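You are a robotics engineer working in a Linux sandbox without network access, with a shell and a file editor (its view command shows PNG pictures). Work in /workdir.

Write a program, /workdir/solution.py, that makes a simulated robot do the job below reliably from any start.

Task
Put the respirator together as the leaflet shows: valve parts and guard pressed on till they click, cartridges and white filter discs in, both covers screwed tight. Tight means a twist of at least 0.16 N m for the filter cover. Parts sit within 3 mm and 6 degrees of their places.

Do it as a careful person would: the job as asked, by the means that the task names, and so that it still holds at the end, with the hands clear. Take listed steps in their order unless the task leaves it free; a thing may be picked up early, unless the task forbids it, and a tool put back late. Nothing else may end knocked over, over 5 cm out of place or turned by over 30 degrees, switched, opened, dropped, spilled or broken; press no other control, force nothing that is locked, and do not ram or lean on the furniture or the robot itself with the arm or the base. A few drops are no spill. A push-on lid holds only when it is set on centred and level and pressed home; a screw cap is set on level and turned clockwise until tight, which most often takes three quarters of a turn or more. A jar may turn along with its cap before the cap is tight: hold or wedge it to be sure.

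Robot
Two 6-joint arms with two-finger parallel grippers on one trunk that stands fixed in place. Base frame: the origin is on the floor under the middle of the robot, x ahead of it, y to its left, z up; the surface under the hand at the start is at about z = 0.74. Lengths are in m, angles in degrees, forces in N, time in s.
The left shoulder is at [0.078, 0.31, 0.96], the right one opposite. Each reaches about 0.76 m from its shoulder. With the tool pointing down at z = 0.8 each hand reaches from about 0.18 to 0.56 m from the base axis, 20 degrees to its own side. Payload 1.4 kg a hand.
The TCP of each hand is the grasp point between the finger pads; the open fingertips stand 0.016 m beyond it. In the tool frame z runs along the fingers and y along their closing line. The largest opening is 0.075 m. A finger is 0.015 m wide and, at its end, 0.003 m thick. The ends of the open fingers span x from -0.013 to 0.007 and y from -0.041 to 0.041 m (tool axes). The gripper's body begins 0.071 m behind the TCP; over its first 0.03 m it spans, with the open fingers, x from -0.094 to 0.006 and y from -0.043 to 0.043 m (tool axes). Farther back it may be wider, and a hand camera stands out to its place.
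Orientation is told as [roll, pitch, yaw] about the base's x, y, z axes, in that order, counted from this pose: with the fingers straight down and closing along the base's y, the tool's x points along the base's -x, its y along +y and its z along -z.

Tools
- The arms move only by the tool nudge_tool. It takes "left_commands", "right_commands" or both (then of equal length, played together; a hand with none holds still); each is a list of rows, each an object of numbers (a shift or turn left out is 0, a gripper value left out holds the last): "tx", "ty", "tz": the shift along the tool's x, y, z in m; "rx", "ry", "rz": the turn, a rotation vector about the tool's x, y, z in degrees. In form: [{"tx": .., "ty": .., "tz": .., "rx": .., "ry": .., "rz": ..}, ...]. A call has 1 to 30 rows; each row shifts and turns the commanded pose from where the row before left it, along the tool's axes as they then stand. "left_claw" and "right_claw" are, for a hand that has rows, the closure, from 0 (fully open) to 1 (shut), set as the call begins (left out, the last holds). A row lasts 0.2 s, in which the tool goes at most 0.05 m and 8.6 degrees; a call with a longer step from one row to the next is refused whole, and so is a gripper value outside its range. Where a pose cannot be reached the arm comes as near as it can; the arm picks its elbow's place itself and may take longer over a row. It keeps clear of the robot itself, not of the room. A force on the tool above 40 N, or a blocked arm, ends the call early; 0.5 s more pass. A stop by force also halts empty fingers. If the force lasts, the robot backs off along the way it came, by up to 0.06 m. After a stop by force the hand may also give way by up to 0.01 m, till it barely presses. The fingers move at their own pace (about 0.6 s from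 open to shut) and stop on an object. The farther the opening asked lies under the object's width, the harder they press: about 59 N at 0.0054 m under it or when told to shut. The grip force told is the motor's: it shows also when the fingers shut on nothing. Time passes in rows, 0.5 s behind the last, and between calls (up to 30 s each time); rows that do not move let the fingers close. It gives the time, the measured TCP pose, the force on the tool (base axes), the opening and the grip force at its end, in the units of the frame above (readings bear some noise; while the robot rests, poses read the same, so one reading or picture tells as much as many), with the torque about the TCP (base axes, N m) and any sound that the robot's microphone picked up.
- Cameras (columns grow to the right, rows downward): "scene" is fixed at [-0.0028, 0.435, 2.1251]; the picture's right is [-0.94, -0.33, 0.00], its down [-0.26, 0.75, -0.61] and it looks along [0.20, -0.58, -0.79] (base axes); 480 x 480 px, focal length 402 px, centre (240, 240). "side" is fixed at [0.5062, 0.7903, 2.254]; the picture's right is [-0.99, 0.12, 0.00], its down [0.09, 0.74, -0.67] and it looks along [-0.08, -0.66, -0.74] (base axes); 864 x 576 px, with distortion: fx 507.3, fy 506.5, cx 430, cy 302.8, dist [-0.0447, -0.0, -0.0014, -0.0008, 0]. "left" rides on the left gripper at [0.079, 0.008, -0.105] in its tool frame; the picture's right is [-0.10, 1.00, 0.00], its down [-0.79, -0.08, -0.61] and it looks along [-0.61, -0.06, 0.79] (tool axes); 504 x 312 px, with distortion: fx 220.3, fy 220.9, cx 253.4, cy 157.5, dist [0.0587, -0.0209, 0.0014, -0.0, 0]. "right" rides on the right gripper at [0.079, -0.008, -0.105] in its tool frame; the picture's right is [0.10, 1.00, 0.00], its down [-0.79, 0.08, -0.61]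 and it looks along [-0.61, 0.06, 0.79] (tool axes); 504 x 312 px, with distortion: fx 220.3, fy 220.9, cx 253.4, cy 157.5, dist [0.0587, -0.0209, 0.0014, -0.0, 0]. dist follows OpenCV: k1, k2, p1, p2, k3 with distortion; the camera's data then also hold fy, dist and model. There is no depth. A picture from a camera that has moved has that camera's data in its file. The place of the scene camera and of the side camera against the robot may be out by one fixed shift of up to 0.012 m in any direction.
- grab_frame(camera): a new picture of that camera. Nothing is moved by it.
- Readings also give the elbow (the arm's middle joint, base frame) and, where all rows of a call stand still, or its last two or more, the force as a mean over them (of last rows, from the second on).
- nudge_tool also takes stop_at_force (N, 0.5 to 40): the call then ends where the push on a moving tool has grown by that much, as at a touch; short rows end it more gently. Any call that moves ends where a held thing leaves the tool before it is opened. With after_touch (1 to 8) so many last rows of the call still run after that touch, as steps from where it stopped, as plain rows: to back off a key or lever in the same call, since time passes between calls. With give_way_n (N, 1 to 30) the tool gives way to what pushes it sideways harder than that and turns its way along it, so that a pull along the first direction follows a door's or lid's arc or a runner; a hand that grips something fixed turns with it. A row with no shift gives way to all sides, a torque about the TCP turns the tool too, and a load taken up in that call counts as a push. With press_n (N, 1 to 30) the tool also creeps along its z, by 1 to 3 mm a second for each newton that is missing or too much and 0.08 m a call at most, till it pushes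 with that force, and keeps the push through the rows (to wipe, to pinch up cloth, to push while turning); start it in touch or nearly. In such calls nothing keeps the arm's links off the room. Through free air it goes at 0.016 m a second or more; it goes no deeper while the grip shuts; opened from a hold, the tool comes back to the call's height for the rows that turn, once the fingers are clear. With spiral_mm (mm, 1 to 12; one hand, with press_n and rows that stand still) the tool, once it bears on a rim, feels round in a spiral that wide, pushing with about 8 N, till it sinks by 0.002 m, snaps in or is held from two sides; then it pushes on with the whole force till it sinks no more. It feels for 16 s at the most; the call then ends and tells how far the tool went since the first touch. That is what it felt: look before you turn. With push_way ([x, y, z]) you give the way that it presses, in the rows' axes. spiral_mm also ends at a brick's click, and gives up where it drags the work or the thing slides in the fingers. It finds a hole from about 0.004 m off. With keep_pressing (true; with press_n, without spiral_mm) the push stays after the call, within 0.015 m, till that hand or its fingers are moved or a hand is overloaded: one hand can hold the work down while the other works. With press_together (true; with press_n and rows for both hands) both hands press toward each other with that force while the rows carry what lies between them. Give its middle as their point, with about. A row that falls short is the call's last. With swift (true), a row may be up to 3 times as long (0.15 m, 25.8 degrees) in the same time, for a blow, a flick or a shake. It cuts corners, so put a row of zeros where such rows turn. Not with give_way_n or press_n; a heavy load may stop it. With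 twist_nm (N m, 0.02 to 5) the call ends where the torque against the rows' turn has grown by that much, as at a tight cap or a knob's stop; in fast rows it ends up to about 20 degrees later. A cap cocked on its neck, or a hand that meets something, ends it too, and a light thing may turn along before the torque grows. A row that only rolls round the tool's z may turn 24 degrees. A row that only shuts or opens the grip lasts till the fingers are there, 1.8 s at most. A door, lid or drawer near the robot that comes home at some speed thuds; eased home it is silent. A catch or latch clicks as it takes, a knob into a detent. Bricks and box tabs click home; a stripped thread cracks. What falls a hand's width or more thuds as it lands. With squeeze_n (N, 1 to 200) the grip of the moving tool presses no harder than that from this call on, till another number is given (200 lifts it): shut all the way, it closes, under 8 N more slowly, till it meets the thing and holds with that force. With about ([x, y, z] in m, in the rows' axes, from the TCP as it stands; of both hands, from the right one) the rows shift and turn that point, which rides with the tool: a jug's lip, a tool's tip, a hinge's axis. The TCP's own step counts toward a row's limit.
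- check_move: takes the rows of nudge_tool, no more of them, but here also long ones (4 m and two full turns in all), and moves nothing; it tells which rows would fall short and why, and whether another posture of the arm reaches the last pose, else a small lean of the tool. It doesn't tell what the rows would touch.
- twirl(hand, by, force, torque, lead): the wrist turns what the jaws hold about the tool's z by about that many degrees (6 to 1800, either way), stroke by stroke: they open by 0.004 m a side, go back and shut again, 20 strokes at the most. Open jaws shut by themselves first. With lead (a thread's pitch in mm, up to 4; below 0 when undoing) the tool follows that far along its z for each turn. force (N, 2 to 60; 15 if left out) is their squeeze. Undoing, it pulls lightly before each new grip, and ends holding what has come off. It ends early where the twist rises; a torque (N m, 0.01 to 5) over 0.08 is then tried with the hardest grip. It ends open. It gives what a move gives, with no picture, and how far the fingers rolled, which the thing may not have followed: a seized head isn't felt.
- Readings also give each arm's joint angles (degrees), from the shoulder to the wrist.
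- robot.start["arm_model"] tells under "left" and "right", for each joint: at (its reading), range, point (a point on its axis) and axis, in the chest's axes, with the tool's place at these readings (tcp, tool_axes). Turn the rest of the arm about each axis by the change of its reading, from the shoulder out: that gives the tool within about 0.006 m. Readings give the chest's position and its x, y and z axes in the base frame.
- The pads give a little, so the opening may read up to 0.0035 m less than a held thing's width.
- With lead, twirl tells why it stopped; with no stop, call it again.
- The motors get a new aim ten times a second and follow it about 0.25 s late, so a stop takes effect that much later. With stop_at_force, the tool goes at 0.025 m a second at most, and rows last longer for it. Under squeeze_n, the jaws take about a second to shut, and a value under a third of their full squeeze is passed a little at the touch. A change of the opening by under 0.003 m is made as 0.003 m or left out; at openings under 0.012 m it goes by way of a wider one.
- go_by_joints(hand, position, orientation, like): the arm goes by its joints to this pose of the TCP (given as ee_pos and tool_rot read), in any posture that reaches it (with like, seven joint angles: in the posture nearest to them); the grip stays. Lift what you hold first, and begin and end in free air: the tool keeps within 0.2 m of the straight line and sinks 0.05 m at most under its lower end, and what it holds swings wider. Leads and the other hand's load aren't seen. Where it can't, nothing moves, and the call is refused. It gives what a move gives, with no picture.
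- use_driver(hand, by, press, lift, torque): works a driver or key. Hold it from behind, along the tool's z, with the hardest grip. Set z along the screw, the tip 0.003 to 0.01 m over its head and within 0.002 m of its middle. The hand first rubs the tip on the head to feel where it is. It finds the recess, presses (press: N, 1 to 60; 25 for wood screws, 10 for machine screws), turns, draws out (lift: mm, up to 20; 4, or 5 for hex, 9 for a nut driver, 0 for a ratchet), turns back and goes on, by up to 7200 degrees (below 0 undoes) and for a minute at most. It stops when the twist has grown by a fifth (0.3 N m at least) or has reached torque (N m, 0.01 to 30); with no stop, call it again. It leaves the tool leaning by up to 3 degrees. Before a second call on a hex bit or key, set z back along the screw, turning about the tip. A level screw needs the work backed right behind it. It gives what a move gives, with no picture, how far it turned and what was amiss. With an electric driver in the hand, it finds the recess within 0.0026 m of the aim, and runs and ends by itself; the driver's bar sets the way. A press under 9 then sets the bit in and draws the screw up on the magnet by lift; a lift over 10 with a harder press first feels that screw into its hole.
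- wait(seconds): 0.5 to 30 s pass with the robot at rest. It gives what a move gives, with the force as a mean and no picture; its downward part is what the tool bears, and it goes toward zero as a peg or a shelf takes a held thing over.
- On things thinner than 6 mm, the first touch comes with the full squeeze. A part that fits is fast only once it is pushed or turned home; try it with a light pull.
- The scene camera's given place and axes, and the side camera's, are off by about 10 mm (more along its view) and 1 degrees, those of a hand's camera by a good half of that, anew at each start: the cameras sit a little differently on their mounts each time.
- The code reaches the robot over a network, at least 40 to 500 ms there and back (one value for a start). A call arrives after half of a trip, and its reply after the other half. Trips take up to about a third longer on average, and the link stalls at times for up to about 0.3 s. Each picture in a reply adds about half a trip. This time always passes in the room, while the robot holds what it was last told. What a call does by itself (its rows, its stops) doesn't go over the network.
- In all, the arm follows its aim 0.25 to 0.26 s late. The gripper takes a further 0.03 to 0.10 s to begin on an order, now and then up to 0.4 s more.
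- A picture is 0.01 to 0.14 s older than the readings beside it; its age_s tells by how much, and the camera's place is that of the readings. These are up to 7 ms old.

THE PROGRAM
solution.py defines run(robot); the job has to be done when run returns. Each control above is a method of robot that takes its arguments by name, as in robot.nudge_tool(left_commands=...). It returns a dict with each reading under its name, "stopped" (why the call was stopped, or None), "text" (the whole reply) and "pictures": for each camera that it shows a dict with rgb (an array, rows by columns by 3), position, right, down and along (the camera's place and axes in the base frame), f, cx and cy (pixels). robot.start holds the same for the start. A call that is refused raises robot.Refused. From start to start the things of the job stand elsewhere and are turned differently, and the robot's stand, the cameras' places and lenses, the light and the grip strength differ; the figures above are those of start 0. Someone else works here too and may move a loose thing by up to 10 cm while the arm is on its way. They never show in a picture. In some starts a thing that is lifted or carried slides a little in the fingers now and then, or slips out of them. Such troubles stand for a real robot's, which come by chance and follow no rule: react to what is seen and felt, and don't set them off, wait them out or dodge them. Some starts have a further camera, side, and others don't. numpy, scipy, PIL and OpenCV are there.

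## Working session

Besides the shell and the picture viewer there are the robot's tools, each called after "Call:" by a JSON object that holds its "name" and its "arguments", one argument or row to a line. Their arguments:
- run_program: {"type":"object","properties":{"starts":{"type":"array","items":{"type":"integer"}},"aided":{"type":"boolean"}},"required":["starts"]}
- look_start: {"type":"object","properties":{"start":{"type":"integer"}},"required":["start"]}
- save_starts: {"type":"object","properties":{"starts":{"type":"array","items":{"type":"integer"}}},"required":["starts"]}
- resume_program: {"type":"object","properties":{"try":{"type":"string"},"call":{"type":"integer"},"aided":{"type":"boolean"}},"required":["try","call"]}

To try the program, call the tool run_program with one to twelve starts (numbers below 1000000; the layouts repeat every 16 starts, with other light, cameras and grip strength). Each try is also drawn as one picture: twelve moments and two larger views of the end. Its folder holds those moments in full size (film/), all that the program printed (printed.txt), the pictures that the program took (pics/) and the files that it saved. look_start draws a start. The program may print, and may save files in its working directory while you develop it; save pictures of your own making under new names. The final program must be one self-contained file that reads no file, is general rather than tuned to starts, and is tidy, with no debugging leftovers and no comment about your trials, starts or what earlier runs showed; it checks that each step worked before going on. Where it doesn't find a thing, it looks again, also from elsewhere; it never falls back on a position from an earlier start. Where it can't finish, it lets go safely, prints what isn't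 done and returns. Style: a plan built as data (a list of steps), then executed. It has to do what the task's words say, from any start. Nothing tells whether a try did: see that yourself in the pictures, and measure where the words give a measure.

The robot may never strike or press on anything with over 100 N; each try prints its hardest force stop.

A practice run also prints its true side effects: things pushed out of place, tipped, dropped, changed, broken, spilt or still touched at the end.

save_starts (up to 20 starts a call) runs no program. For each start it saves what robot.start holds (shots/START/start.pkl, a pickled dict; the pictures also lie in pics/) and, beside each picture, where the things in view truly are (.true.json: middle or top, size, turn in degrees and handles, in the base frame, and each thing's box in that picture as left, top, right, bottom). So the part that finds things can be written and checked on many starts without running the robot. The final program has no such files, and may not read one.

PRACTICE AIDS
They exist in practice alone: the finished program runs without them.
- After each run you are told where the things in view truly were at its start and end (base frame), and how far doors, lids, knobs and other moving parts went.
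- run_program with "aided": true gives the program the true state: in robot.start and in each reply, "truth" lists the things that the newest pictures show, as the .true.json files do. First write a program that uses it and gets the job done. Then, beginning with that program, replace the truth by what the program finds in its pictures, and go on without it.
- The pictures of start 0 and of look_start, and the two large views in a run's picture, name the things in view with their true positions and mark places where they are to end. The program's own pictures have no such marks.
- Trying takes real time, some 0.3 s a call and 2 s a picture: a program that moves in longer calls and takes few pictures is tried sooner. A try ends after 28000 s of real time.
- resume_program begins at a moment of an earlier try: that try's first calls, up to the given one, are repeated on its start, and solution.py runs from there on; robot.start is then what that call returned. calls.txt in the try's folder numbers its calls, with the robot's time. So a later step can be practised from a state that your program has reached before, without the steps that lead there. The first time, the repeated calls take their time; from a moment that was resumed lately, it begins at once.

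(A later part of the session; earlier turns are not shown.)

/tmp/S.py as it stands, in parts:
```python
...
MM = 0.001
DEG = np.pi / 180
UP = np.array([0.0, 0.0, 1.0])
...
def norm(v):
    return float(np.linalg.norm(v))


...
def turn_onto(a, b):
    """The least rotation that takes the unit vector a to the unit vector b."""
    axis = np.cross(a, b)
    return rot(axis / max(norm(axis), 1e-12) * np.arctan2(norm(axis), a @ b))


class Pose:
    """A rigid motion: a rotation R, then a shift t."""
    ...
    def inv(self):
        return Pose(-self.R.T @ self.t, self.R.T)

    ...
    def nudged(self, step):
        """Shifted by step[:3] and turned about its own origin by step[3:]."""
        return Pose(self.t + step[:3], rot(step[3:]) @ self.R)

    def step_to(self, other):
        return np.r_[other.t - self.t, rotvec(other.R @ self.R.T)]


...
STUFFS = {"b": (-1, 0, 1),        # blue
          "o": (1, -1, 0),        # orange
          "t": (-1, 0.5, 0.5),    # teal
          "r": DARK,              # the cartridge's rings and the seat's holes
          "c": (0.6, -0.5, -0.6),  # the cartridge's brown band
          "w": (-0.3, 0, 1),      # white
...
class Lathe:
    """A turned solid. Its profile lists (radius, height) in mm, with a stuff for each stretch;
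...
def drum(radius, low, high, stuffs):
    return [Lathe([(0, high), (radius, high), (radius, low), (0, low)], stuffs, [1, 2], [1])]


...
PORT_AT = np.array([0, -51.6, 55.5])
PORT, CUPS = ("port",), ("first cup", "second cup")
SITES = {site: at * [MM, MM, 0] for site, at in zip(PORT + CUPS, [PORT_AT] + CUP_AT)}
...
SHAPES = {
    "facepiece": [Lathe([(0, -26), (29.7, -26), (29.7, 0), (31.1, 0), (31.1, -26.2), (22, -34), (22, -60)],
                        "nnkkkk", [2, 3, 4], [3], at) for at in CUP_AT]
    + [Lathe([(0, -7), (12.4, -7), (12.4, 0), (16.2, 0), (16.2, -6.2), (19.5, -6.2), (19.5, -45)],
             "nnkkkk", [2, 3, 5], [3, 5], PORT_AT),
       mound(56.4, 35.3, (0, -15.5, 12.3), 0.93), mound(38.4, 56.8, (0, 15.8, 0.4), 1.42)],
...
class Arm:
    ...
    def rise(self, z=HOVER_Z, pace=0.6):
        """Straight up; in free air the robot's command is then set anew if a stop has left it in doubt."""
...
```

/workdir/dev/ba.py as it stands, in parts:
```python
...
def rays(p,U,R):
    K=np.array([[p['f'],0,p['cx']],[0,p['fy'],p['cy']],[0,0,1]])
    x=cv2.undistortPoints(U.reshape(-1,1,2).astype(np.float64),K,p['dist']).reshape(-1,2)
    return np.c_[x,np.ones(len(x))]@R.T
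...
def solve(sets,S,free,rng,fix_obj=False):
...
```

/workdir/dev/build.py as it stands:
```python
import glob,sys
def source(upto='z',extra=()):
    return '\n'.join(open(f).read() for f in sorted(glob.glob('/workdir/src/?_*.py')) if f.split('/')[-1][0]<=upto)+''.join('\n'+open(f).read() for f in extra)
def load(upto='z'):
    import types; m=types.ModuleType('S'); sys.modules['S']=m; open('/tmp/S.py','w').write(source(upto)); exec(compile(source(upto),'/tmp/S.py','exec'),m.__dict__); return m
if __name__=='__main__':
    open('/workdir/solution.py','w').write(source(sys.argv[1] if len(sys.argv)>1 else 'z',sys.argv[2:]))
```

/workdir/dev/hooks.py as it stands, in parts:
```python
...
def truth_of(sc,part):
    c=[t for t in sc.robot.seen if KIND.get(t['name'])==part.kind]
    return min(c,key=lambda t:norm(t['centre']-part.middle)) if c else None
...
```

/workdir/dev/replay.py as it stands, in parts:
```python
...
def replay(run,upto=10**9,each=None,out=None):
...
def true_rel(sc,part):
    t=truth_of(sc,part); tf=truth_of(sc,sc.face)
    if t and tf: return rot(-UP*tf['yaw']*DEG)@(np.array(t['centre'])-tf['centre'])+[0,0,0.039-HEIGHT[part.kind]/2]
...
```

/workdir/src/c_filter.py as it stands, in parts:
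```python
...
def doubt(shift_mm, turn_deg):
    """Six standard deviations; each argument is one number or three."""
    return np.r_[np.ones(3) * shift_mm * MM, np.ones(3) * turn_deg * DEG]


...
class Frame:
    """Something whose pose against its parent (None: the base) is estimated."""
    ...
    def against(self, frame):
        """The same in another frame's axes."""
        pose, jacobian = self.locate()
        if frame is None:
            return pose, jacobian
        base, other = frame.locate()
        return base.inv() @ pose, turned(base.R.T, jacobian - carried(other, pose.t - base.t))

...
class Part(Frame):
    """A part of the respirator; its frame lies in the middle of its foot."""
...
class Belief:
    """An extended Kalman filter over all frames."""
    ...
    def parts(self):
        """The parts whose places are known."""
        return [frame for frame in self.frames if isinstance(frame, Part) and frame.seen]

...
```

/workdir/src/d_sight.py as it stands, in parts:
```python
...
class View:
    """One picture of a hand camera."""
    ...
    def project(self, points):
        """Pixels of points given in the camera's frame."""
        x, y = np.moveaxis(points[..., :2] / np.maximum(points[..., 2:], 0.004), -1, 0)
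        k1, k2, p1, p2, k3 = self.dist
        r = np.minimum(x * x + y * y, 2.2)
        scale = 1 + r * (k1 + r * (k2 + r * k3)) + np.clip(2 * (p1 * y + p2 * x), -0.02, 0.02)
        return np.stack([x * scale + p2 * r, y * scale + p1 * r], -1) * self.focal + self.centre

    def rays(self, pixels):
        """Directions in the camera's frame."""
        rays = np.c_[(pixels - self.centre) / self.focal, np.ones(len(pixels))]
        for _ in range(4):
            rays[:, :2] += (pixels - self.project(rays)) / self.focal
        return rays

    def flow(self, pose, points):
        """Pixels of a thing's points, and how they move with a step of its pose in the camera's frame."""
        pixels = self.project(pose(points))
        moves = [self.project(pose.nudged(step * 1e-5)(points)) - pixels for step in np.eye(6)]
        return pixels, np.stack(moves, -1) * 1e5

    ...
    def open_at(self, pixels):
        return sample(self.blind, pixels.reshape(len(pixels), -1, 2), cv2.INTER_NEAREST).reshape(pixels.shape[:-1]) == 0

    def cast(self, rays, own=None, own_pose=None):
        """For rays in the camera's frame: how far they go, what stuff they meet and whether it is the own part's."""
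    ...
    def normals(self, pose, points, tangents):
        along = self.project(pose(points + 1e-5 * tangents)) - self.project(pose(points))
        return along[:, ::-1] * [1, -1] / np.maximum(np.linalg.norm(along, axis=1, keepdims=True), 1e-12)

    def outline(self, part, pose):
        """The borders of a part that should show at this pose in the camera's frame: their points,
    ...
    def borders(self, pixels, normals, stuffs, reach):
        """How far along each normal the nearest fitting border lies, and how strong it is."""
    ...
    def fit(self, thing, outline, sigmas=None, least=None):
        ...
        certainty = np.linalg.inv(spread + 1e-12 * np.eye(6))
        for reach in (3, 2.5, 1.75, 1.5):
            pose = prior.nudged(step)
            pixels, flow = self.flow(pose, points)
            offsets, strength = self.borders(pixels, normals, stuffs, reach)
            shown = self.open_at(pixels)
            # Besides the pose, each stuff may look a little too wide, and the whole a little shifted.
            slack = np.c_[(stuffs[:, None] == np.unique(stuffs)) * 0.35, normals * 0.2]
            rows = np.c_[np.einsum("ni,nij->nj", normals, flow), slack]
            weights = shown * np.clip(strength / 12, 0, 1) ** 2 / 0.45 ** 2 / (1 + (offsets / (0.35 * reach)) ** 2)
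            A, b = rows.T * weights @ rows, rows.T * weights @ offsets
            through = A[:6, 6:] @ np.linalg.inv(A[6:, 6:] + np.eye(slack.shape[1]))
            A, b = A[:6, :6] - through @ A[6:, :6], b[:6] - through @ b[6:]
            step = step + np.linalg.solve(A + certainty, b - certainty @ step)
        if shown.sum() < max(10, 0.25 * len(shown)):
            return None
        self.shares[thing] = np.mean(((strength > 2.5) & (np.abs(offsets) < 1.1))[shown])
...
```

View /workdir/start0/pics/000_scene.png

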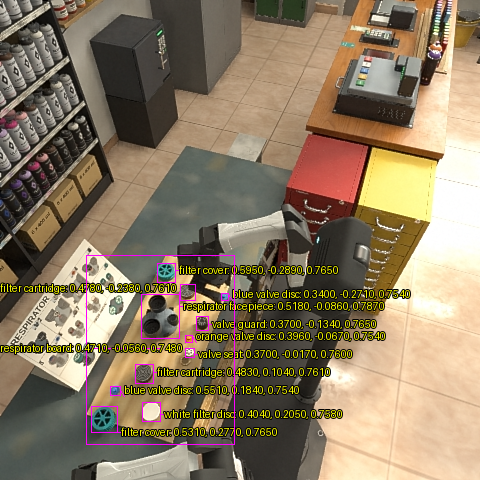

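```bash
cd /workdir; sed -n '236,300p' /tmp/rp_029_start4.txt | sed -E 's/err\([^)]*\)//' | cut -c1-150; cat dev/show.py; cat dev/mv.py
```

```text
#815 lower_in r face(388 -17 791) t1 y-93  t0 y-93 s67 | cove on(1.3 -0.6 88.1) t2.3 true(1.5 0.5 88.5) t1 y174 s73
#819 lower_in r face(388 -17 791) t1 y-93  t0 y-93 s67 | cove on(0.1 0.3 82.9) t1.8 true(0.5 1.5 83.5) t1 y174 s76
#823 lower_in r face(388 -18 791) t1 y-93  t0 y-93 s69 | cove on(0.9 -0.5 77.6) t2.3 true(0.5 0.5 78.5) t1 y173 s76
#827 lower_in r face(388 -18 791) t1 y-94  t1 y-93 s69 | cove on(0.9 -0.8 74.9) t1.1 true(0.5 0.5 74.5) t1 y173 s75
#829 lower_in r face(388 -18 791) t1 y-94  t1 y-93 s69 | cove on(0.5 -0.7 74.5) t0.8 true(0.5 0.5 75.5) t1 y173 s77
#833 fit r face(387 -19 790) t1 y-94  t0 y-96 s67!,66!,68!
#835 fit r face(387 -19 790) t1 y-93  t0 y-96 s61!,60!,56! | cove on(0.1 -0.1 74.3) t1.0 true(0.2 -0.0 75.5) t0 y158 s92
#837 tighten r face(387 -19 790) t1 y-94  t0 y-96 s52!,52!,51!
#839 tighten l face(387 -19 790) t1 y-94  t0 y-96 s53!,53!,49!
#841 tighten l face(387 -19 790) t1 y-94  t0 y-96 s52!,52!,51!
#843 tighten l face(387 -19 790) t1 y-94  t0 y-96 s49!,49!,47!
#845 tighten l face(387 -19 790) t1 y-94  t0 y-96 s44!,44!,44!
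#847 tighten r face(387 -19 790) t1 y-94  t0 y-96 s48!,48!,47!
#849 tighten r face(387 -19 790) t1 y-93  t0 y-96 s53!,53!,56!
#864 tighten r face(389 -19 790) t2 y-97  t0 y-97 s47!,50!,50! | cove on(0.0 -0.0 74.1) t1.1 true(0.1 -0.2 74.5) t0 y105 s92
#866 tighten r face(390 -18 790) t2 y-97  t0 y-97 s59!,57!,59!
#873 tighten r face(391 -19 790) t2 y-99  t0 y-100 s41!,36!,37! | cove on(0.0 -0.0 73.8) t1.1 true(0.1 -0.6 74.5) t0 y54 s89 !!
#875 tighten r face(391 -19 790) t2 y-99  t0 y-100 s60!,61!,61!
#882 tighten r face(393 -19 790) t2 y-101  t0 y-101 s43!,35!,38! | cove on(0.0 0.0 73.5) t1.1 true(-0.1 0.2 73.5) t0 y2 s88 !!
#884 tighten r face(391 -19 790) t2 y-99  t0 y-101 s61!,61!,64!
#890 tighten r face(391 -20 790) t2 y-99  t0 y-101 s40!,45!,41! | cove on(0.0 0.0 73.2) t1.1 true(-0.1 0.2 73.5) t0 y309 s90
#892 tighten r face(391 -19 790) t2 y-98  t0 y-101 s64!,65!,63!
#899 tighten r face(393 -20 790) t2 y-101  t0 y-101 s50!,42!,38! | cove on(0.0 0.0 72.9) t1.1 true(-0.1 0.2 72.5) t0 y255 s89
#901 tighten r face(392 -20 790) t2 y-101  t0 y-101 s65!,64!,65!
#908 tighten r face(395 -20 790) t2 y-104  t0 y-101 s46!,48!,43! | cove on(0.0 0.0 72.5) t1.1 true(0.9 0.4 72.5) t0 y201 s86
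#910 tighten r face(394 -20 790) t2 y-103  t0 y-101 s63!,64!,62!
#916 tighten r face(393 -20 790) t2 y-103  t0 y-102 s43!,44!,42! | cove on(0.0 0.0 72.1) t1.1 true(-0.3 1.1 71.5) t0 y149 s88
#918 tighten r face(393 -20 790) t2 y-101  t0 y-102 s65!,66!,64!
#925 tighten r face(391 -20 790) t2 y-100  t0 y-102 s39!,36!,41! | cove on(0.0 0.0 71.6) t1.1 true(-0.1 0.1 71.5) t0 y96 s86 !!
#927 tighten r face(392 -20 790) t2 y-101  t0 y-102 s65!,65!,65!
#936 tighten r face(391 -20 790) t2 y-100  t0 y-102 s42!,41!,36! | cove on(0.0 0.0 71.2) t1.1 true(-0.1 0.1 71.5) t0 y43 s90
#938 tighten r face(393 -20 790) t1 y-101  t0 y-102 s62!,64!,63!
#944 tighten r face(393 -21 790) t1 y-102  t0 y-102 s36!,36!,39! | cove on(0.0 0.0 70.7) t1.1 true(-0.1 0.1 70.5) t0 y348 s92 !!
#946 tighten r face(394 -20 790) t1 y-103  t0 y-102 s68!,63!,65!
#952 tighten r face(392 -22 790) t1 y-101  t0 y-102 s36!,36!,35! | cove on(0.0 0.0 70.4) t1.1 true(0.9 0.3 70.5) t0 y295 s90 !!
#954 tighten r face(394 -21 790) t1 y-103  t0 y-102 s55!,65!,64!
#960 tighten r face(395 -22 789) t1 y-105  t0 y-102 s43!,34!,35! | cove on(0.0 0.0 69.9) t1.1 true(0.1 -0.9 69.5) t0 y242 s94 !!
#962 tighten r face(396 -21 789) t1 y-105  t0 y-102 s65!,66!,66!
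#971 tighten r face(395 -22 789) t1 y-106  t0 y-103 s38!,37!,44! | cove on(0.0 0.0 69.6) t1.1 true(-0.0 -0.1 69.5) t0 y191 s93 !!
#973 tighten r face(394 -21 789) t1 y-104  t0 y-103 s64!,65!,64!
#980 tighten r face(390 -21 789) t1 y-107  t0 y-109 s44!,54!,53! | cove on(0.0 0.0 69.2) t1.1 true(-0.7 -0.1 69.5) t0 y173 s91
#989 tighten r face(389 -21 789) t1 y-106  t0 y-108 s52!,56!,58!
#991 tighten l face(389 -21 789) t1 y-106  t0 y-108 s50!,50!,43!
#993 tighten l face(389 -21 789) t1 y-106  t0 y-108 s26!,26!,33! !!
#995 tighten l face(389 -21 789) t1 y-106  t0 y-108 s43!,43!,53!
#997 tighten l face(389 -21 789) t1 y-106  t0 y-108 s43!,43!,50!
#999 tighten r face(388 -21 789) t1 y-105  t0 y-108 s54!,53!,53!
#1001 tighten r face(387 -21 789) t1 y-103  t0 y-108 s49!,50!,54!
#1021 tighten r face(387 -19 789) t1 y-109  t0 y-123 s27!,50!,51! | cove on(0.0 0.0 68.9) t1.1 true(0.4 -0.1 69.5) t0 y173 s95
#1030 tighten r face(388 -19 789) t1 y-109  t0 y-119 s62!,67!,67!
#1033 search fa193/0 co35/0
#1036 search fa194/0 co36/0
#1039 tighten r face(398 -20 789) t1 y-120  t0 y-119 s66
#1041 tighten l face(398 -20 789) t1 y-120  t0 y-119 s42!,42!,40!
#1043 tighten l face(398 -20 788) t1 y-120  t0 y-119 s43!,44!,49!
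#1045 tighten l face(398 -20 788) t1 y-120  t0 y-119 s47!,47!,26!
#1047 tighten l face(398 -20 788) t1 y-120  t0 y-119 s43!,43!,35!
#1049 tighten r face(399 -23 788) t1 y-122  t0 y-122 s63
#1051 tighten r face(399 -23 788) t1 y-122  t0 y-122 s52!,52!,58!
#1066 tighten r face(408 -29 789) t0 y-137  t0 y-137 s58!,24!,58 | cove on(0.5 -0.6 69.0) t0.7 true(0.4 0.8 69.5) t0 y173 s90
#1075 search fa196/0 co38/0
#1078 search fa197/0 co39/0
#1081 search fa197/0 co40/0
#1083 search fa198/0 co41/0
#1086 search fa199/0 co42/0
import sys,cv2,pickle,glob,numpy as np
# usage: show.py run cols scale x,y,w,h(upright coords) idx...
run,cols,sc,box=sys.argv[1],int(sys.argv[2]),float(sys.argv[3]),list(map(int,sys.argv[4].split(',')))
L=pickle.load(open(glob.glob(f'/workdir/runs/{run}*/log.pkl')[0],'rb')); ims=[]
for a in sys.argv[5:]:
    b=box
    if ':' in a: a,bb=a.split(':'); b=list(map(int,bb.split(',')))+box[2:]
    i=int(a)
    while L[i][0]!='grab_frame': i+=1
    p=list(L[i][2]['pictures'].values())[0]['rgb']
    if not isinstance(p,np.ndarray): p=cv2.imdecode(np.frombuffer(p,np.uint8),1)[...,::-1]
    im=p[::-1,::-1,::-1][b[1]:b[1]+b[3],b[0]:b[0]+b[2]]
    im=cv2.resize((255*(im/255.)**0.75).astype(np.uint8),None,fx=sc,fy=sc,interpolation=cv2.INTER_CUBIC); cv2.putText(im,str(i),(4,14),0,0.5,(0,0,255),1); ims.append(im)
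while len(ims)%cols: ims.append(np.zeros_like(ims[0]))
cv2.imwrite('/workdir/dev/a.png',np.vstack([np.hstack(ims[i:i+cols]) for i in range(0,len(ims),cols)]))
import sys,cv2,numpy as np,glob
# usage: mv.py cols x,y,w,h scale files...
cols=int(sys.argv[1]); b=list(map(int,sys.argv[2].split(','))); sc=float(sys.argv[3]); ims=[]
for f in sys.argv[4:]:
    im=cv2.imread(f)[b[1]:b[1]+b[3],b[0]:b[0]+b[2]]; im=cv2.resize(im,None,fx=sc,fy=sc,interpolation=cv2.INTER_CUBIC); cv2.putText(im,f.split('/')[-2][:3]+'_'+f.split('start')[-1],(4,14),0,0.5,(0,0,255),1); ims.append(im)
while len(ims)%cols: ims.append(np.zeros_like(ims[0]))
cv2.imwrite('/workdir/dev/a.png',np.vstack([np.hstack(ims[i:i+cols]) for i in range(0,len(ims),cols)]))
```

```bash
cd /workdir; cat > dev/ov.py <<'EOF'
"""ov.py run cols scale n... : replays and draws outlines (green found, red not) at the watches with these call numbers"""
import sys; sys.path.insert(0,'/workdir/dev')
from replay import *
run,cols,scale=sys.argv[1],int(sys.argv[2]),float(sys.argv[3]); want=list(map(int,sys.argv[4:])); ims=[]
def each(sc,who,arm,parts,bad):
    if sc.robot.n in want:
        v=sc.view; im=cv2.resize(np.clip(255*(v.rgb/255)**0.6*(1-0.2*v.blind[...,None]),0,255).astype(np.uint8),None,fx=scale,fy=scale,interpolation=cv2.INTER_CUBIC)
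        for p in v.belief.parts:
            if p.firm: continue
            pose=p.against(v.camera)[0]; X,n,s=v.outline(p,pose)
            if len(X):
                px=v.project(pose(X)); off,st=v.borders(px,n,s,1.5); op=v.open_at(px)
                for u,o,t,q in zip(px,off,st,op):
                    if q: cv2.circle(im,tuple(np.round((u+.5)*scale-.5).astype(int)),1,(0,255,0) if t>2.5 and abs(o)<1.1 else (255,0,0),-1)
        im=np.ascontiguousarray(im[::-1,::-1,::-1]); cv2.putText(im,str(sc.robot.n),(4,14),0,0.5,(0,255,255),1); ims.append(im)
replay(run,max(want),each)
while len(ims)%cols: ims.append(np.zeros_like(ims[0]))
cv2.imwrite('/workdir/dev/a.png',np.vstack([np.hstack(ims[i:i+cols]) for i in range(0,len(ims),cols)]))
EOF
OMP_NUM_THREADS=1 python3 dev/ov.py 029_start4 2 1.8 833 845 873 875 && echo ok
```

```text
ok
```

View /workdir/dev/a.png

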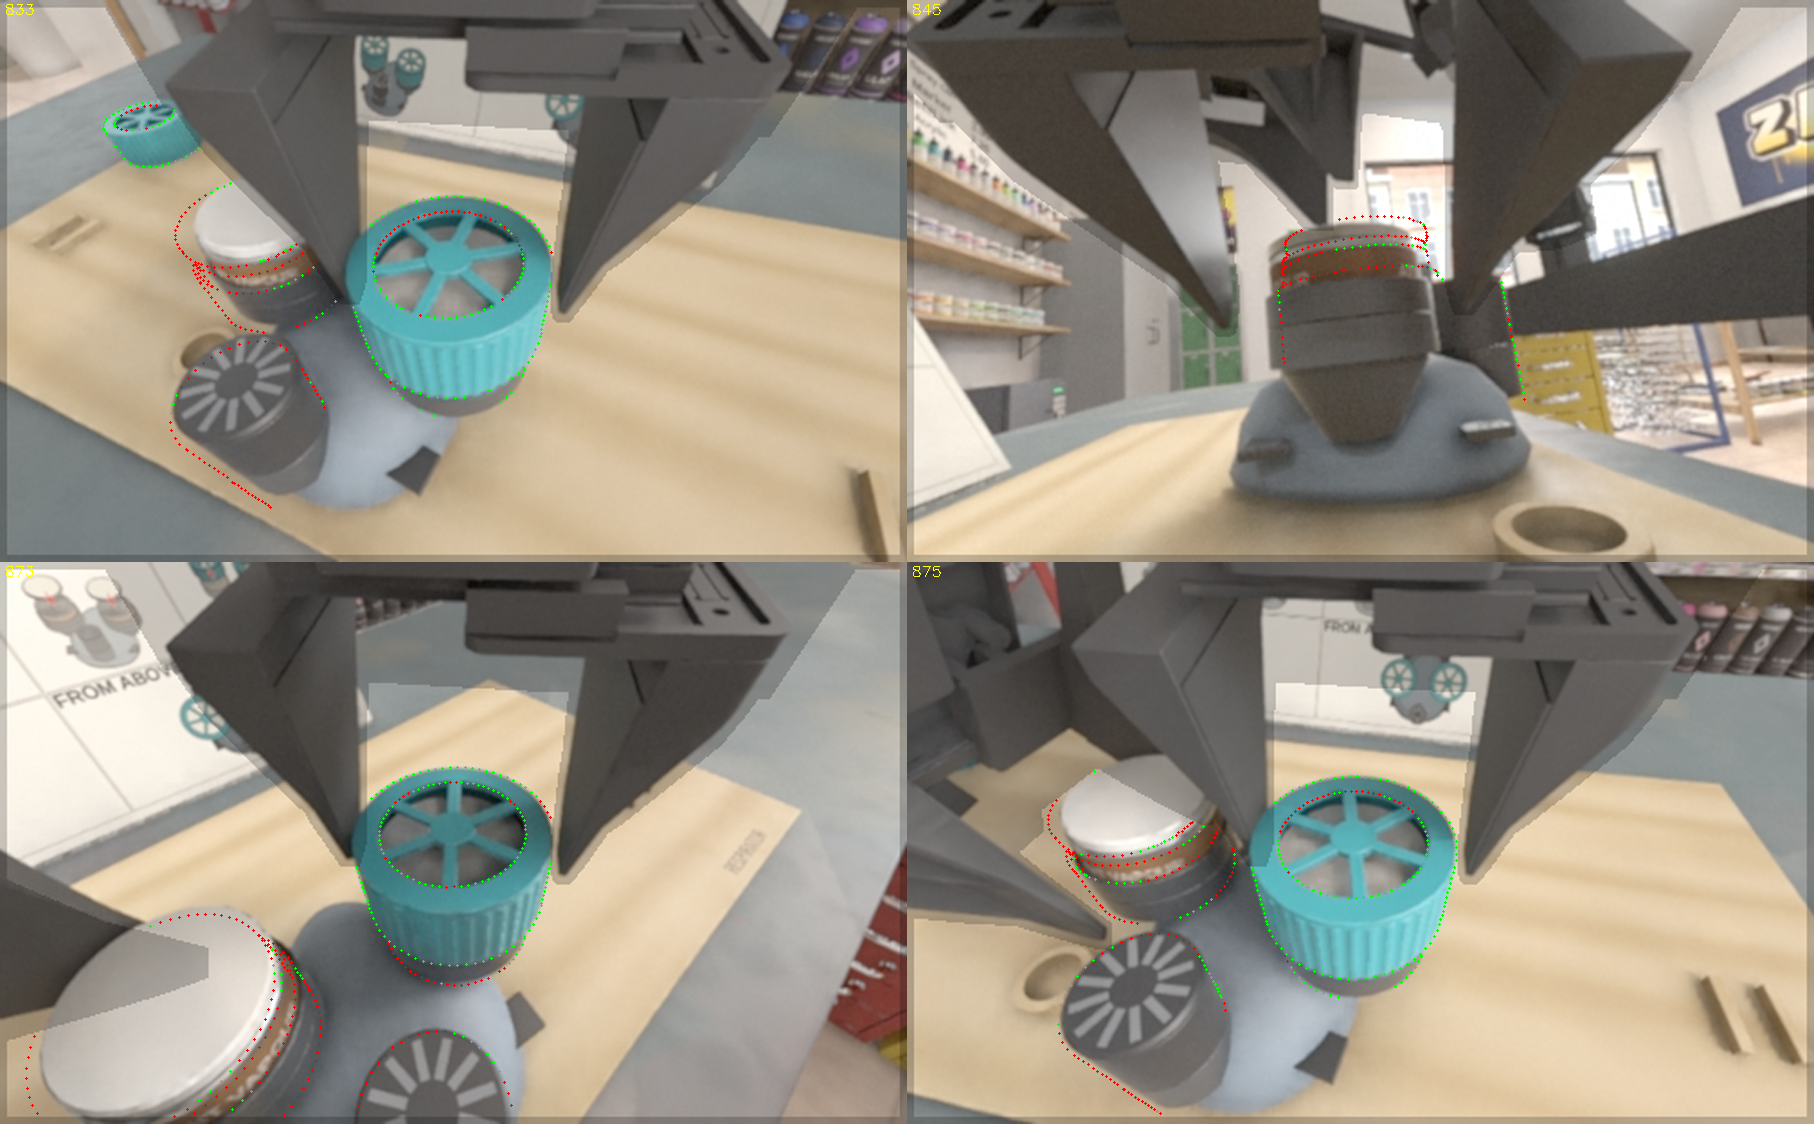

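```bash
cd /workdir; python3 - <<'EOF'
import pickle
L=pickle.load(open('runs/029_start4/log.pkl','rb'))
seen={}
for n,k,r in L:
    for t in r.get('truth') or []:
        seen.setdefault(t['name'],t)
for k,t in seen.items(): print({a:b for a,b in t.items() if a not in('box',)})
EOF
cat > dev/dump.py <<'EOF'
"""dump.py run : replays and stores each watched view with the parts' poses in the camera and their true places"""
import sys; sys.path.insert(0,'/workdir/dev')
from replay import *
run=sys.argv[1]; out=[]
def each(sc,who,arm,parts,bad):
    v=sc.view; ps=[]
    for p in sc.belief.parts:
        q=p.against(v.camera)[0]; t=truth_of(sc,p)
        ps.append(dict(kind=p.kind,t=q.t,R=q.R,site=p.site,held=p is arm.held,firm=p.firm,rel=true_rel(sc,p),tilt=t and t['tilt'],squash=p.squash,share=v.shares.get(p),i=sc.parts.index(p)))
    tf=truth_of(sc,sc.face)
    out.append(dict(n=sc.robot.n,who=who,hand=arm.hand,rgb=v.rgb.astype(np.uint8),blind=v.blind,focal=v.focal,centre=v.centre,dist=v.dist,parts=ps,face=tf,cam=(v.camera.pose.t,v.camera.pose.R)))
replay(run,10**9,each); pickle.dump(out,open('/tmp/views_%s.pkl'%run,'wb')); print(run,len(out))
EOF
export OMP_NUM_THREADS=1; (python3 dev/dump.py 029_start4 & python3 dev/dump.py 029_start1; wait)
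```

```text
{'name': 'respirator facepiece', 'centre': [0.522, 0.011, 0.787], 'size': [0.16, 0.143, 0.078], 'yaw': -90.0, 'tilt': 0, 'foot_top_z': [0.748, 0.826]}
{'name': 'filter cartridge', 'centre': [0.532, 0.142, 0.761], 'size': [0.058, 0.058, 0.026], 'yaw': 20.0, 'tilt': 0, 'foot_top_z': [0.748, 0.774]}
{'name': 'white filter disc', 'centre': [0.424, 0.276, 0.758], 'size': [0.057, 0.057, 0.006], 'yaw': -90.0, 'tilt': 0, 'foot_top_z': [0.755, 0.761]}
{'name': 'valve seat', 'centre': [0.379, 0.086, 0.761], 'size': [0.03, 0.03, 0.022], 'yaw': -90.0, 'tilt': 0, 'foot_top_z': [0.75, 0.772]}
{'name': 'orange valve disc', 'centre': [0.374, 0.034, 0.754], 'size': [0.027, 0.027, 0.012], 'yaw': -114.0, 'tilt': 0, 'foot_top_z': [0.748, 0.76]}
{'name': 'valve guard', 'centre': [0.402, -0.052, 0.765], 'size': [0.04, 0.04, 0.034], 'yaw': -147.0, 'tilt': 0, 'foot_top_z': [0.748, 0.782]}
{'name': 'blue valve disc', 'centre': [0.43, 0.129, 0.754], 'size': [0.032, 0.032, 0.012], 'yaw': 93.0, 'tilt': 0, 'foot_top_z': [0.748, 0.76]}
{'name': 'filter cover', 'centre': [0.551, 0.318, 0.765], 'size': [0.07, 0.07, 0.033], 'yaw': 161.0, 'tilt': 0, 'foot_top_z': [0.748, 0.781]}
{'name': 'respirator board', 'centre': [0.474, 0.011, 0.748], 'size': [0.66, 0.3, 0.016], 'yaw': -90.0, 'tilt': 0, 'foot_top_z': [0.74, 0.756]}
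{'name': 'respirator leaflet', 'centre': [0.759, 0.023, 0.873], 'size': [0.42, 0.193, 0.265], 'yaw': -92.0, 'tilt': 0, 'foot_top_z': [0.74, 1.005]}
{'name': 'nozzle box', 'centre': [0.485, 0.418, 0.523], 'size': [0.046, 0.075, 0.02], 'yaw': -90.0, 'tilt': 0, 'foot_top_z': [0.513, 0.533]}
{'name': 'web order board', 'centre': [0.475, 0.46, 0.509], 'size': [0.17, 0.2, 0.008], 'yaw': -90.0, 'tilt': 0, 'foot_top_z': [0.505, 0.513]}
{'name': 'white nozzle', 'centre': [0.373, 0.03, 0.32], 'size': [0.015, 0.015, 0.015], 'yaw': -90.0, 'tilt': 0, 'foot_top_z': [0.313, 0.328]}
{'name': 'marker box', 'centre': [0.485, 0.502, 0.523], 'size': [0.048, 0.135, 0.02], 'yaw': -90.0, 'tilt': 0, 'foot_top_z': [0.513, 0.533]}
029_start1 97
029_start4 281
```

```bash
cd /workdir; python3 - <<'EOF'
import pickle,cv2,numpy as np
V=pickle.load(open('/tmp/views_029_start4.pkl','rb'))
print([(v['n'],v['who'][:3],[p['kind'][:2] for p in v['parts'] if p['held']]) for v in V if v['who']=='fit'])
def crop(n,box,sc):
    v=min(V,key=lambda v:abs(v['n']-n)); im=v['rgb'][::-1,::-1,::-1]; x,y,w,h=box
    im=(255*(im[y:y+h,x:x+w]/255.)**0.55).astype(np.uint8); return cv2.resize(im,None,fx=sc,fy=sc,interpolation=cv2.INTER_CUBIC)
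fits=[v['n'] for v in V if v['who']=='fit']
a=np.hstack([crop(845,(160,100,220,190),4),crop(843,(160,100,220,190),4)])
b=np.hstack([crop(fits[5],(110,110,275,200),3.2),crop(fits[-4],(110,110,275,200),3.2)])
cv2.imwrite('dev/a.png',np.vstack([a,b]))
EOF
```

```text
[(75, 'fit', []), (77, 'fit', []), (131, 'fit', []), (133, 'fit', []), (347, 'fit', []), (349, 'fit', []), (463, 'fit', []), (465, 'fit', []), (550, 'fit', []), (552, 'fit', []), (606, 'fit', []), (608, 'fit', []), (671, 'fit', []), (673, 'fit', []), (709, 'fit', []), (711, 'fit', []), (761, 'fit', []), (763, 'fit', []), (833, 'fit', []), (835, 'fit', [])]
```

View /workdir/dev/a.png

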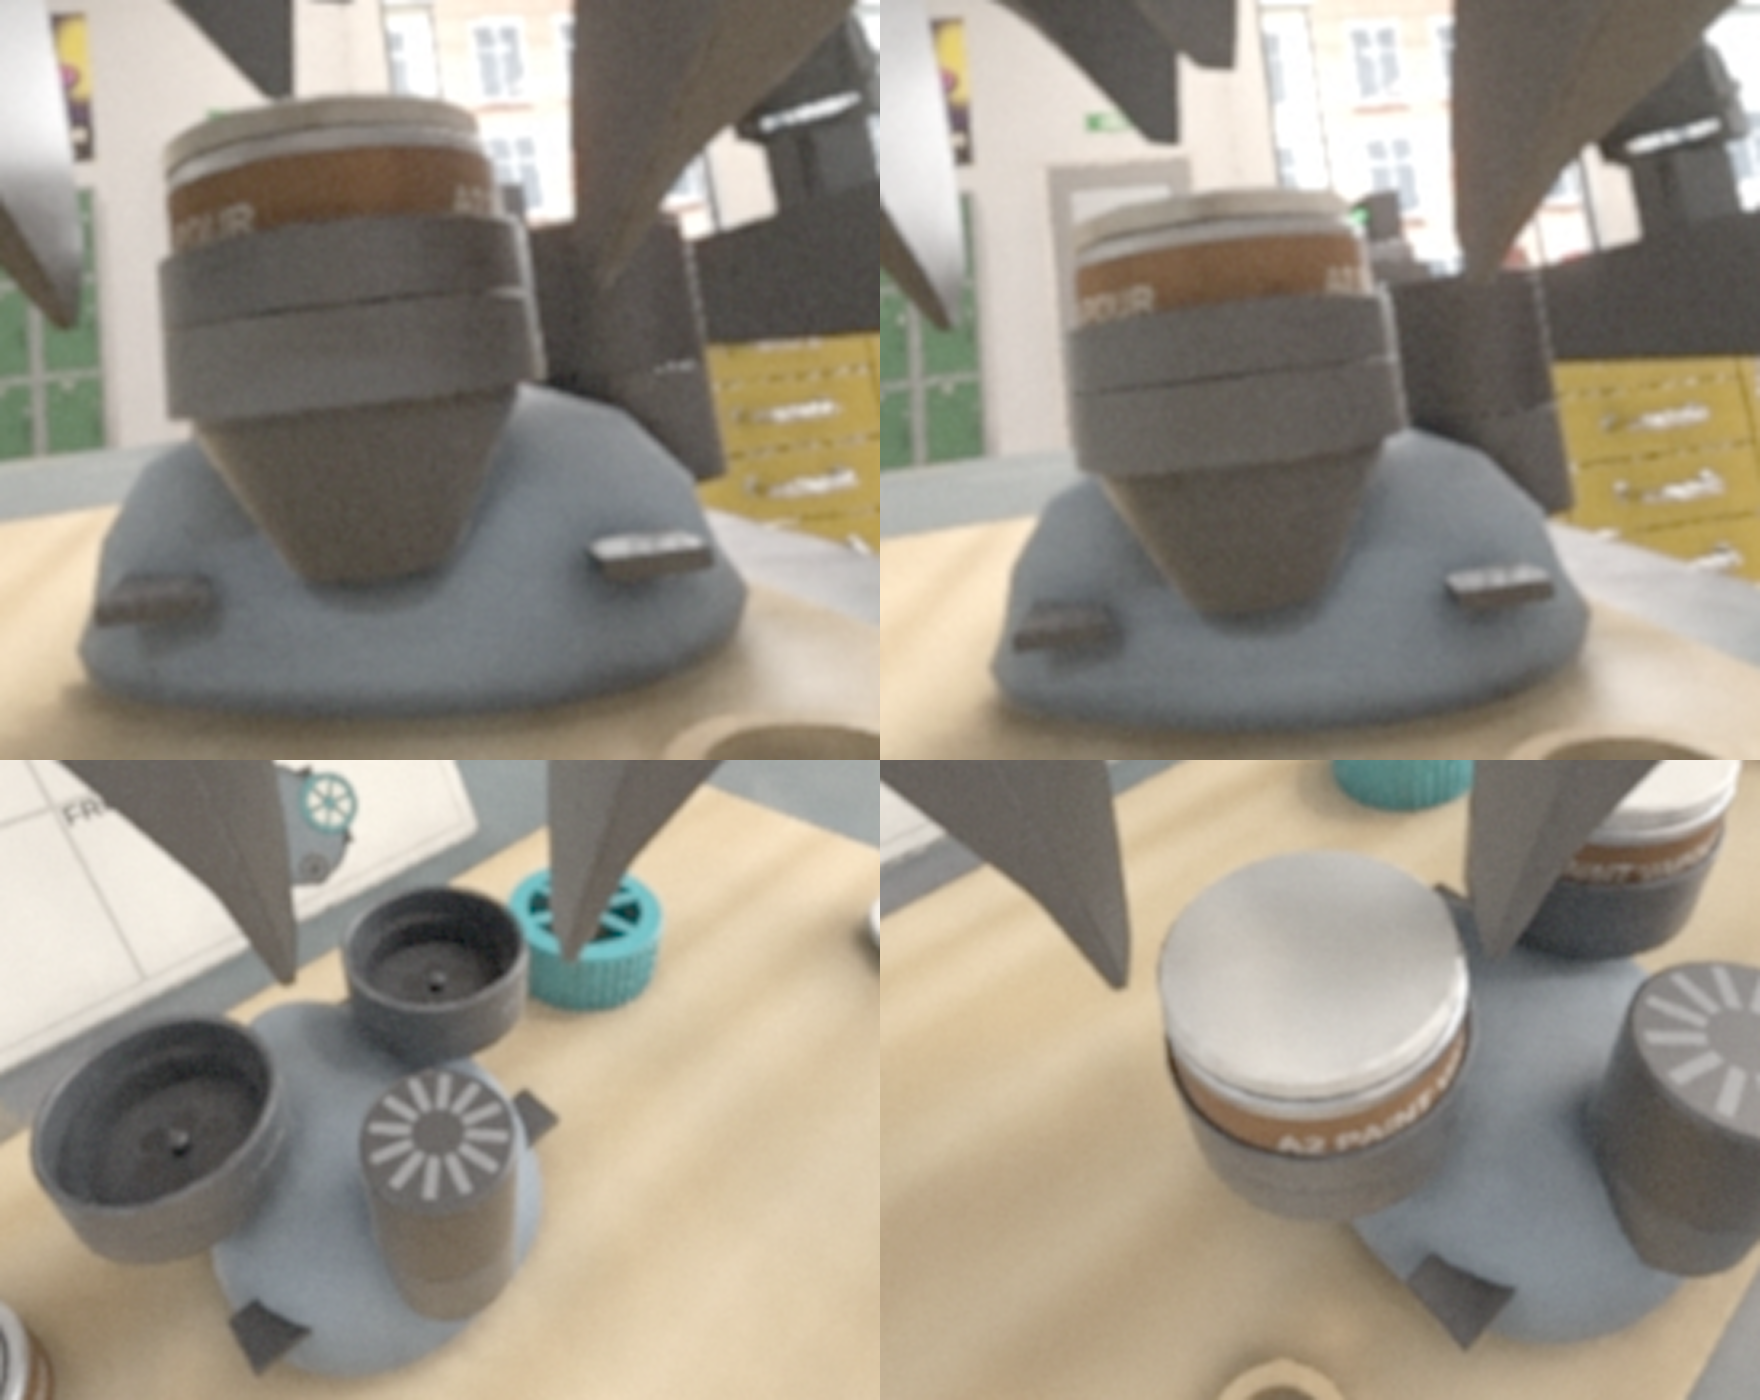

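```bash
cd /workdir; cat > dev/cal.py <<'EOF'
import sys,pickle; sys.path.insert(0,'/workdir/dev')
import build; S=build.load('z'); from S import *
P=dict(cx=48,cy=10.1,cz=78,ci=29.7,co=31.1,cl=51.8,py=-51.6,pz=57,pi=12.4,po=16.2,ps=50.5,pw=19.5,
  seat_r=14.6,seat_t=14,seat_l=5,seat_h=8.8,seat_hr=2.8,o_r=13.3,o_k=6.3,o_t=12,o_f=0.8,g_r=19.6,g_t=32.6,b_r=15.7,b_k=6.3,b_t=12,b_f=.8,
  c_t=26,c_r=28.4,c_w=28.6,c_b=23,c_o=24.4,w_r=28.1,w_t=2.8,w_z=92,v_r=34.6,v_t=31.9,v_i=25.2,v_f=0)
try: P.update(pickle.load(open('/tmp/calP.pkl','rb')))
except Exception: pass
SEAT={'seat':52,'orange':67,'guard':50,'blue':54,'cartridge':66}
def shapes(p):
    globals().update({k:v for k,v in p.items() if k not in('pi',)}); pi_=p['pi']
    sh=dict(S.SHAPES)
    sh['facepiece']=[Lathe([(0,cz-26),(ci,cz-26),(ci,cz),(co,cz),(co,cl),(27,cl-0.1),(15,20)],"nnkkkk",[2,3,4],[3],(x,cy,0)) for x in (cx,-cx)]+[
      Lathe([(0,pz-7),(pi_,pz-7),(pi_,pz),(po,pz),(po,ps),(pw,ps),(pw,32),(pw,10)],"nnkkkkk",[2,3,5],[3,5],(0,py,0))]+S.SHAPES['facepiece'][3:]
    sh['seat']=[Lathe([(0,22),(2.7,22),(2.7,seat_t),(seat_r,seat_t),(seat_r,seat_l),(11.5,seat_l),(11.5,0),(0,0)],"w"*7,[3,4,6],[3,5])]+[Lathe([(0,seat_t+.05),(seat_hr,seat_t+.05)],"r",[1],at=(seat_h*np.cos(a),seat_h*np.sin(a),0)) for a in np.arange(6)*60*DEG]
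    vd=lambda r,k,t,f,s:[Lathe([(0,t),(k,t),(k,f),(r,f),(r,0),(0,0)],s*5,[1,3],[1])]
    sh['orange']=vd(o_r,o_k,o_t,o_f,'o'); sh['blue']=vd(b_r,b_k,b_t,b_f,'b'); sh['guard']=drum(g_r,0,g_t,'kkk')
    sh['cartridge']=[Lathe([(0,c_t)]+[(r+d,c_t) for r in (5,10,15,20,c_o) for d in(-1,1)]+[(c_r,c_t),(c_w,c_b),(c_w,3),(c_w,0),(0,0)],"mr"*5+"mmcmx",range(11,14),[12],fine=range(3,11))]
    sh['white']=drum(w_r,0,w_t,'www'); sh['cover']=[Lathe([(0,v_t),(v_i,v_t),(v_r,v_t),(v_r,v_f),(31.5,v_f)],"xttt",[1,2,3],[2])]
    return sh
def site_at(p,s): return np.array({'port':(0,p['py']),'first cup':(p['cx'],p['cy']),'second cup':(-p['cx'],p['cy'])}[s]+(0,))*MM
VS=[]
for run in('029_start4','029_start1'):
    vs=pickle.load(open('/tmp/views_%s.pkl'%run,'rb'))
    for v in vs: v['run']=run
    vs=[v for v in vs if v['who'] in('lower_in','fit','tighten') and v['n']<975 and v['face']['tilt']==0]
    VS+=[v for i,v in enumerate(vs) if v['who']=='fit' or i%2==0]
for v in VS:
    f=v['parts'][0]; v['pose']=Pose(f['t'],f['R']); v['pose0']=v['pose']
    for q in v['parts']:
        if q['site'] and q['kind'] in('cartridge','white','cover'):
            for a in 'xy': P.setdefault('%s%d%s'%(v['run'],q['i'],a),0.0)
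try:
    for v,q in zip(VS,pickle.load(open('/tmp/calV.pkl','rb'))): v['pose']=Pose(*q)
except Exception: pass
def rider(p,v,q):
    z=SEAT.get(q['kind']) or (p['w_z'] if q['kind']=='white' else q['rel'][2]*1000); k='%s%d'%(v['run'],q['i'])
    R=v['pose0'].R.T@q['R']; R=turn_onto(R[:,2],UP)@R
    return Pose(site_at(p,q['site'])+np.array([p.get(k+'x',0),p.get(k+'y',0),z])*MM,R)
def allpoints(p,v,sh,labels=False):
    pose=v['pose']; sp=3*max(pose.t[2],.08)/v['focal'][0]; X,T,lab=[],[],[]
    for q in v['parts']:
        if q['kind']!='facepiece' and not q['site']: continue
        loc=Pose() if q['kind']=='facepiece' else rider(p,v,q)
        for li,l in enumerate(sh[q['kind']]):
            eye=(pose@loc).inv().t; base=SH0[q['kind']][li]; near=sp<5*MM*np.sqrt(abs(eye[2])/norm(eye))
            for r in (l.rims+l.fine if near else l.rims):
                a=np.linspace(0,2*np.pi,int(np.clip(2*np.pi*base.profile[r,0]/sp,10,72)),False); rr,z=l.profile[r]
                X.append(loc(np.c_[rr*np.cos(a),rr*np.sin(a),z+0*a]+l.at)); T.append(np.c_[-np.sin(a),np.cos(a),0*a]@loc.R.T); lab+=['%s%d r%d'%(q['kind'][:4],max(li,1) if q['kind']=='facepiece' else min(li,1),r)]*len(a)
            c=eye-l.at
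            for i in l.walls:
                cs=np.clip(l.r0[i]/np.hypot(c[0],c[1]),-1,1); cnt=int(np.clip(abs(base.rise[i])/sp,1,12)); up=(np.arange(cnt)+.5)/cnt*l.rise[i]
                for side in(1,-1):
                    a=np.arctan2(c[1],c[0])+side*np.arccos(cs); X.append(loc([l.r0[i]*np.cos(a),l.r0[i]*np.sin(a),l.z0[i]]+np.outer(up,UP)+l.at)); T.append(np.tile(loc.R[:,2],(cnt,1))); lab+=['%s%d w%d'%(q['kind'][:4],max(li,1) if q['kind']=='facepiece' else min(li,1),i)]*cnt
    return (np.vstack(X),np.vstack(T),np.array(lab)) if labels else np.vstack(X)
def mkview(v,p):
    w=View.__new__(View); b=Belief(); w.belief=b; w.camera=Frame(b,Pose(),np.zeros(6)); w.rgb=v['rgb'].astype(np.float32); w.size=np.array(w.rgb.shape[1::-1]); w.blind=v['blind']; w.focal,w.centre,w.dist=v['focal'],v['centre'],v['dist']
    for q in v['parts']:
        x=Part(b,q['kind']); x.seen=1; x.local=Pose(q['t'],q['R'])
        if q['kind']=='facepiece': face=x; x.local=v['pose']
        elif q['site']: x.parent=face; x.firm=True; x.local=rider(p,v,q)
    return w,face
names=list(P); prior={k:(0.8 if k.startswith('029') else 1.0) for k in names}; P0=dict(P)
for k in names:
    if k.startswith('029'): P0[k]=0
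for it,reach in enumerate(map(float,sys.argv[1].split(','))):
    SH0=shapes(P); S.SHAPES.update(SH0); pert=[(dict(P,**{k:P[k]+0.05})) for k in names]; pert=[(p,shapes(p)) for p in pert]
    N=np.diag([1/prior[k]**2 for k in names]); g=np.array([(P0[k]-P[k])/prior[k]**2 for k in names]); stats={}; keep=[]; shares=[]
    for v in VS:
        w,face=mkview(v,P); pose=v['pose']; X,T,lab=allpoints(P,v,SH0,True)
        px,nr=w.project(pose(X)),w.normals(pose,X,T); idx=np.flatnonzero((pose(X)[:,2]>.02)&(np.abs(px-w.centre)<w.size/2-3).all(1)&w.open_at(px)); px,nr=px[idx],nr[idx]
        if len(idx)<30: continue
        far,stuff,mine=(e.reshape(3,-1) for e in w.cast(np.vstack([pose(X[idx]),w.rays(px-.3*nr),w.rays(px+.3*nr)]),face,pose))
        ok=(far[0]>.992)&(stuff[1]!=stuff[2])&(mine[1]|mine[2]); nr=np.where((stuff[1]<stuff[2])[:,None],nr,-nr)[ok]; st=stuff[1:].min(0)[ok]; other=stuff[1:].max(0)[ok]; idx=idx[ok]
        if len(idx)<30: continue
        for rr in (4,3,2.5,reach) if it==0 else (reach,reach):
            pose=v['pose']; px,flow=w.flow(pose,X[idx]); off,strength=w.borders(px,nr,st,rr)
            wt=np.clip(strength/12,0,1)**2/.45**2/(1+(off/(.35*rr))**2); J=np.c_[np.einsum('ni,nij->nj',nr,flow),(st[:,None]==np.unique(st))*0.35]
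            pr=np.diag(np.r_[1/doubt(5,2)**2,np.ones(J.shape[1]-6)*4]); d0=np.r_[pose.step_to(v['pose0']),np.zeros(J.shape[1]-6)]
            A=J.T*wt@J+pr; b=J.T*wt@off+pr@d0; step=np.linalg.solve(A,b); last=pose; v['pose']=pose.nudged(step[:6])
        v['pose'],new=last,v['pose']
        K=np.stack([((w.project(last(allpoints(p,v,sh)[idx]))-px)*nr).sum(1)/.05 for p,sh in pert],1); v['pose']=new
        B=J.T*wt@K; N+=0.05*(K.T*wt@K-B.T@np.linalg.solve(A,B)); g+=0.05*(K.T*wt@off-B.T@np.linalg.solve(A,b)); res=off-J[:,:6]@step[:6]
        good=(strength>2.5)&(np.abs(res)<1.1); shares.append((v['run'][-1],v['n'],good.mean()))
        for l,s,o,r,t,gd in zip(lab[idx],st,other,res,strength,good): stats.setdefault(l+' '+list(STUFFS)[s]+list(STUFFS)[o],[]).append((r,t,gd))
    d=np.linalg.solve(N,g); sd=np.sqrt(np.diag(np.linalg.inv(N)))
    for k,x in zip(names,d): P[k]+=x
    print('iter',it,'mean share %.3f'%np.mean([s[2] for s in shares]),'max step %.2f'%np.abs(d).max(),flush=True)
print(' '.join('%s=%.2f(%.2f)'%(k.replace('029_start',''),P[k],s) for k,s in zip(names,sd)))
for k in sorted(stats):
    a=np.array(stats[k],float)
    if len(a)>150: print('%s n%d good %.2f med %.2f str %.0f;'%(k,len(a),a[:,2].mean(),np.median(a[:,0]),np.median(a[:,1])),end=' ')
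print(); print('lowest',[(r,n,round(s,2)) for r,n,s in sorted(shares,key=lambda s:s[2])[:12]])
pickle.dump(P,open('/tmp/calP.pkl','wb')); pickle.dump([(v['pose'].t,v['pose'].R) for v in VS],open('/tmp/calV.pkl','wb'))
EOF
export OMP_NUM_THREADS=1; rm -f /tmp/calP.pkl /tmp/calV.pkl; time python3 dev/cal.py 2.5,2,2,1.5 2>&1 | tail -20 | sed 's/np.float64//g'
```

```text
Traceback (most recent call last):
  File "/workdir/dev/cal.py", line 81, in <module>
    K=np.stack([((w.project(last(allpoints(p,v,sh)[idx]))-px)*nr).sum(1)/.05 for p,sh in pert],1); v['pose']=new
                                 ~~~~~~~~~~~~~~~~~^^^^^
IndexError: index 414 is out of bounds for axis 0 with size 414
real	0m16.176s
user	0m15.837s
sys	0m0.134s
```

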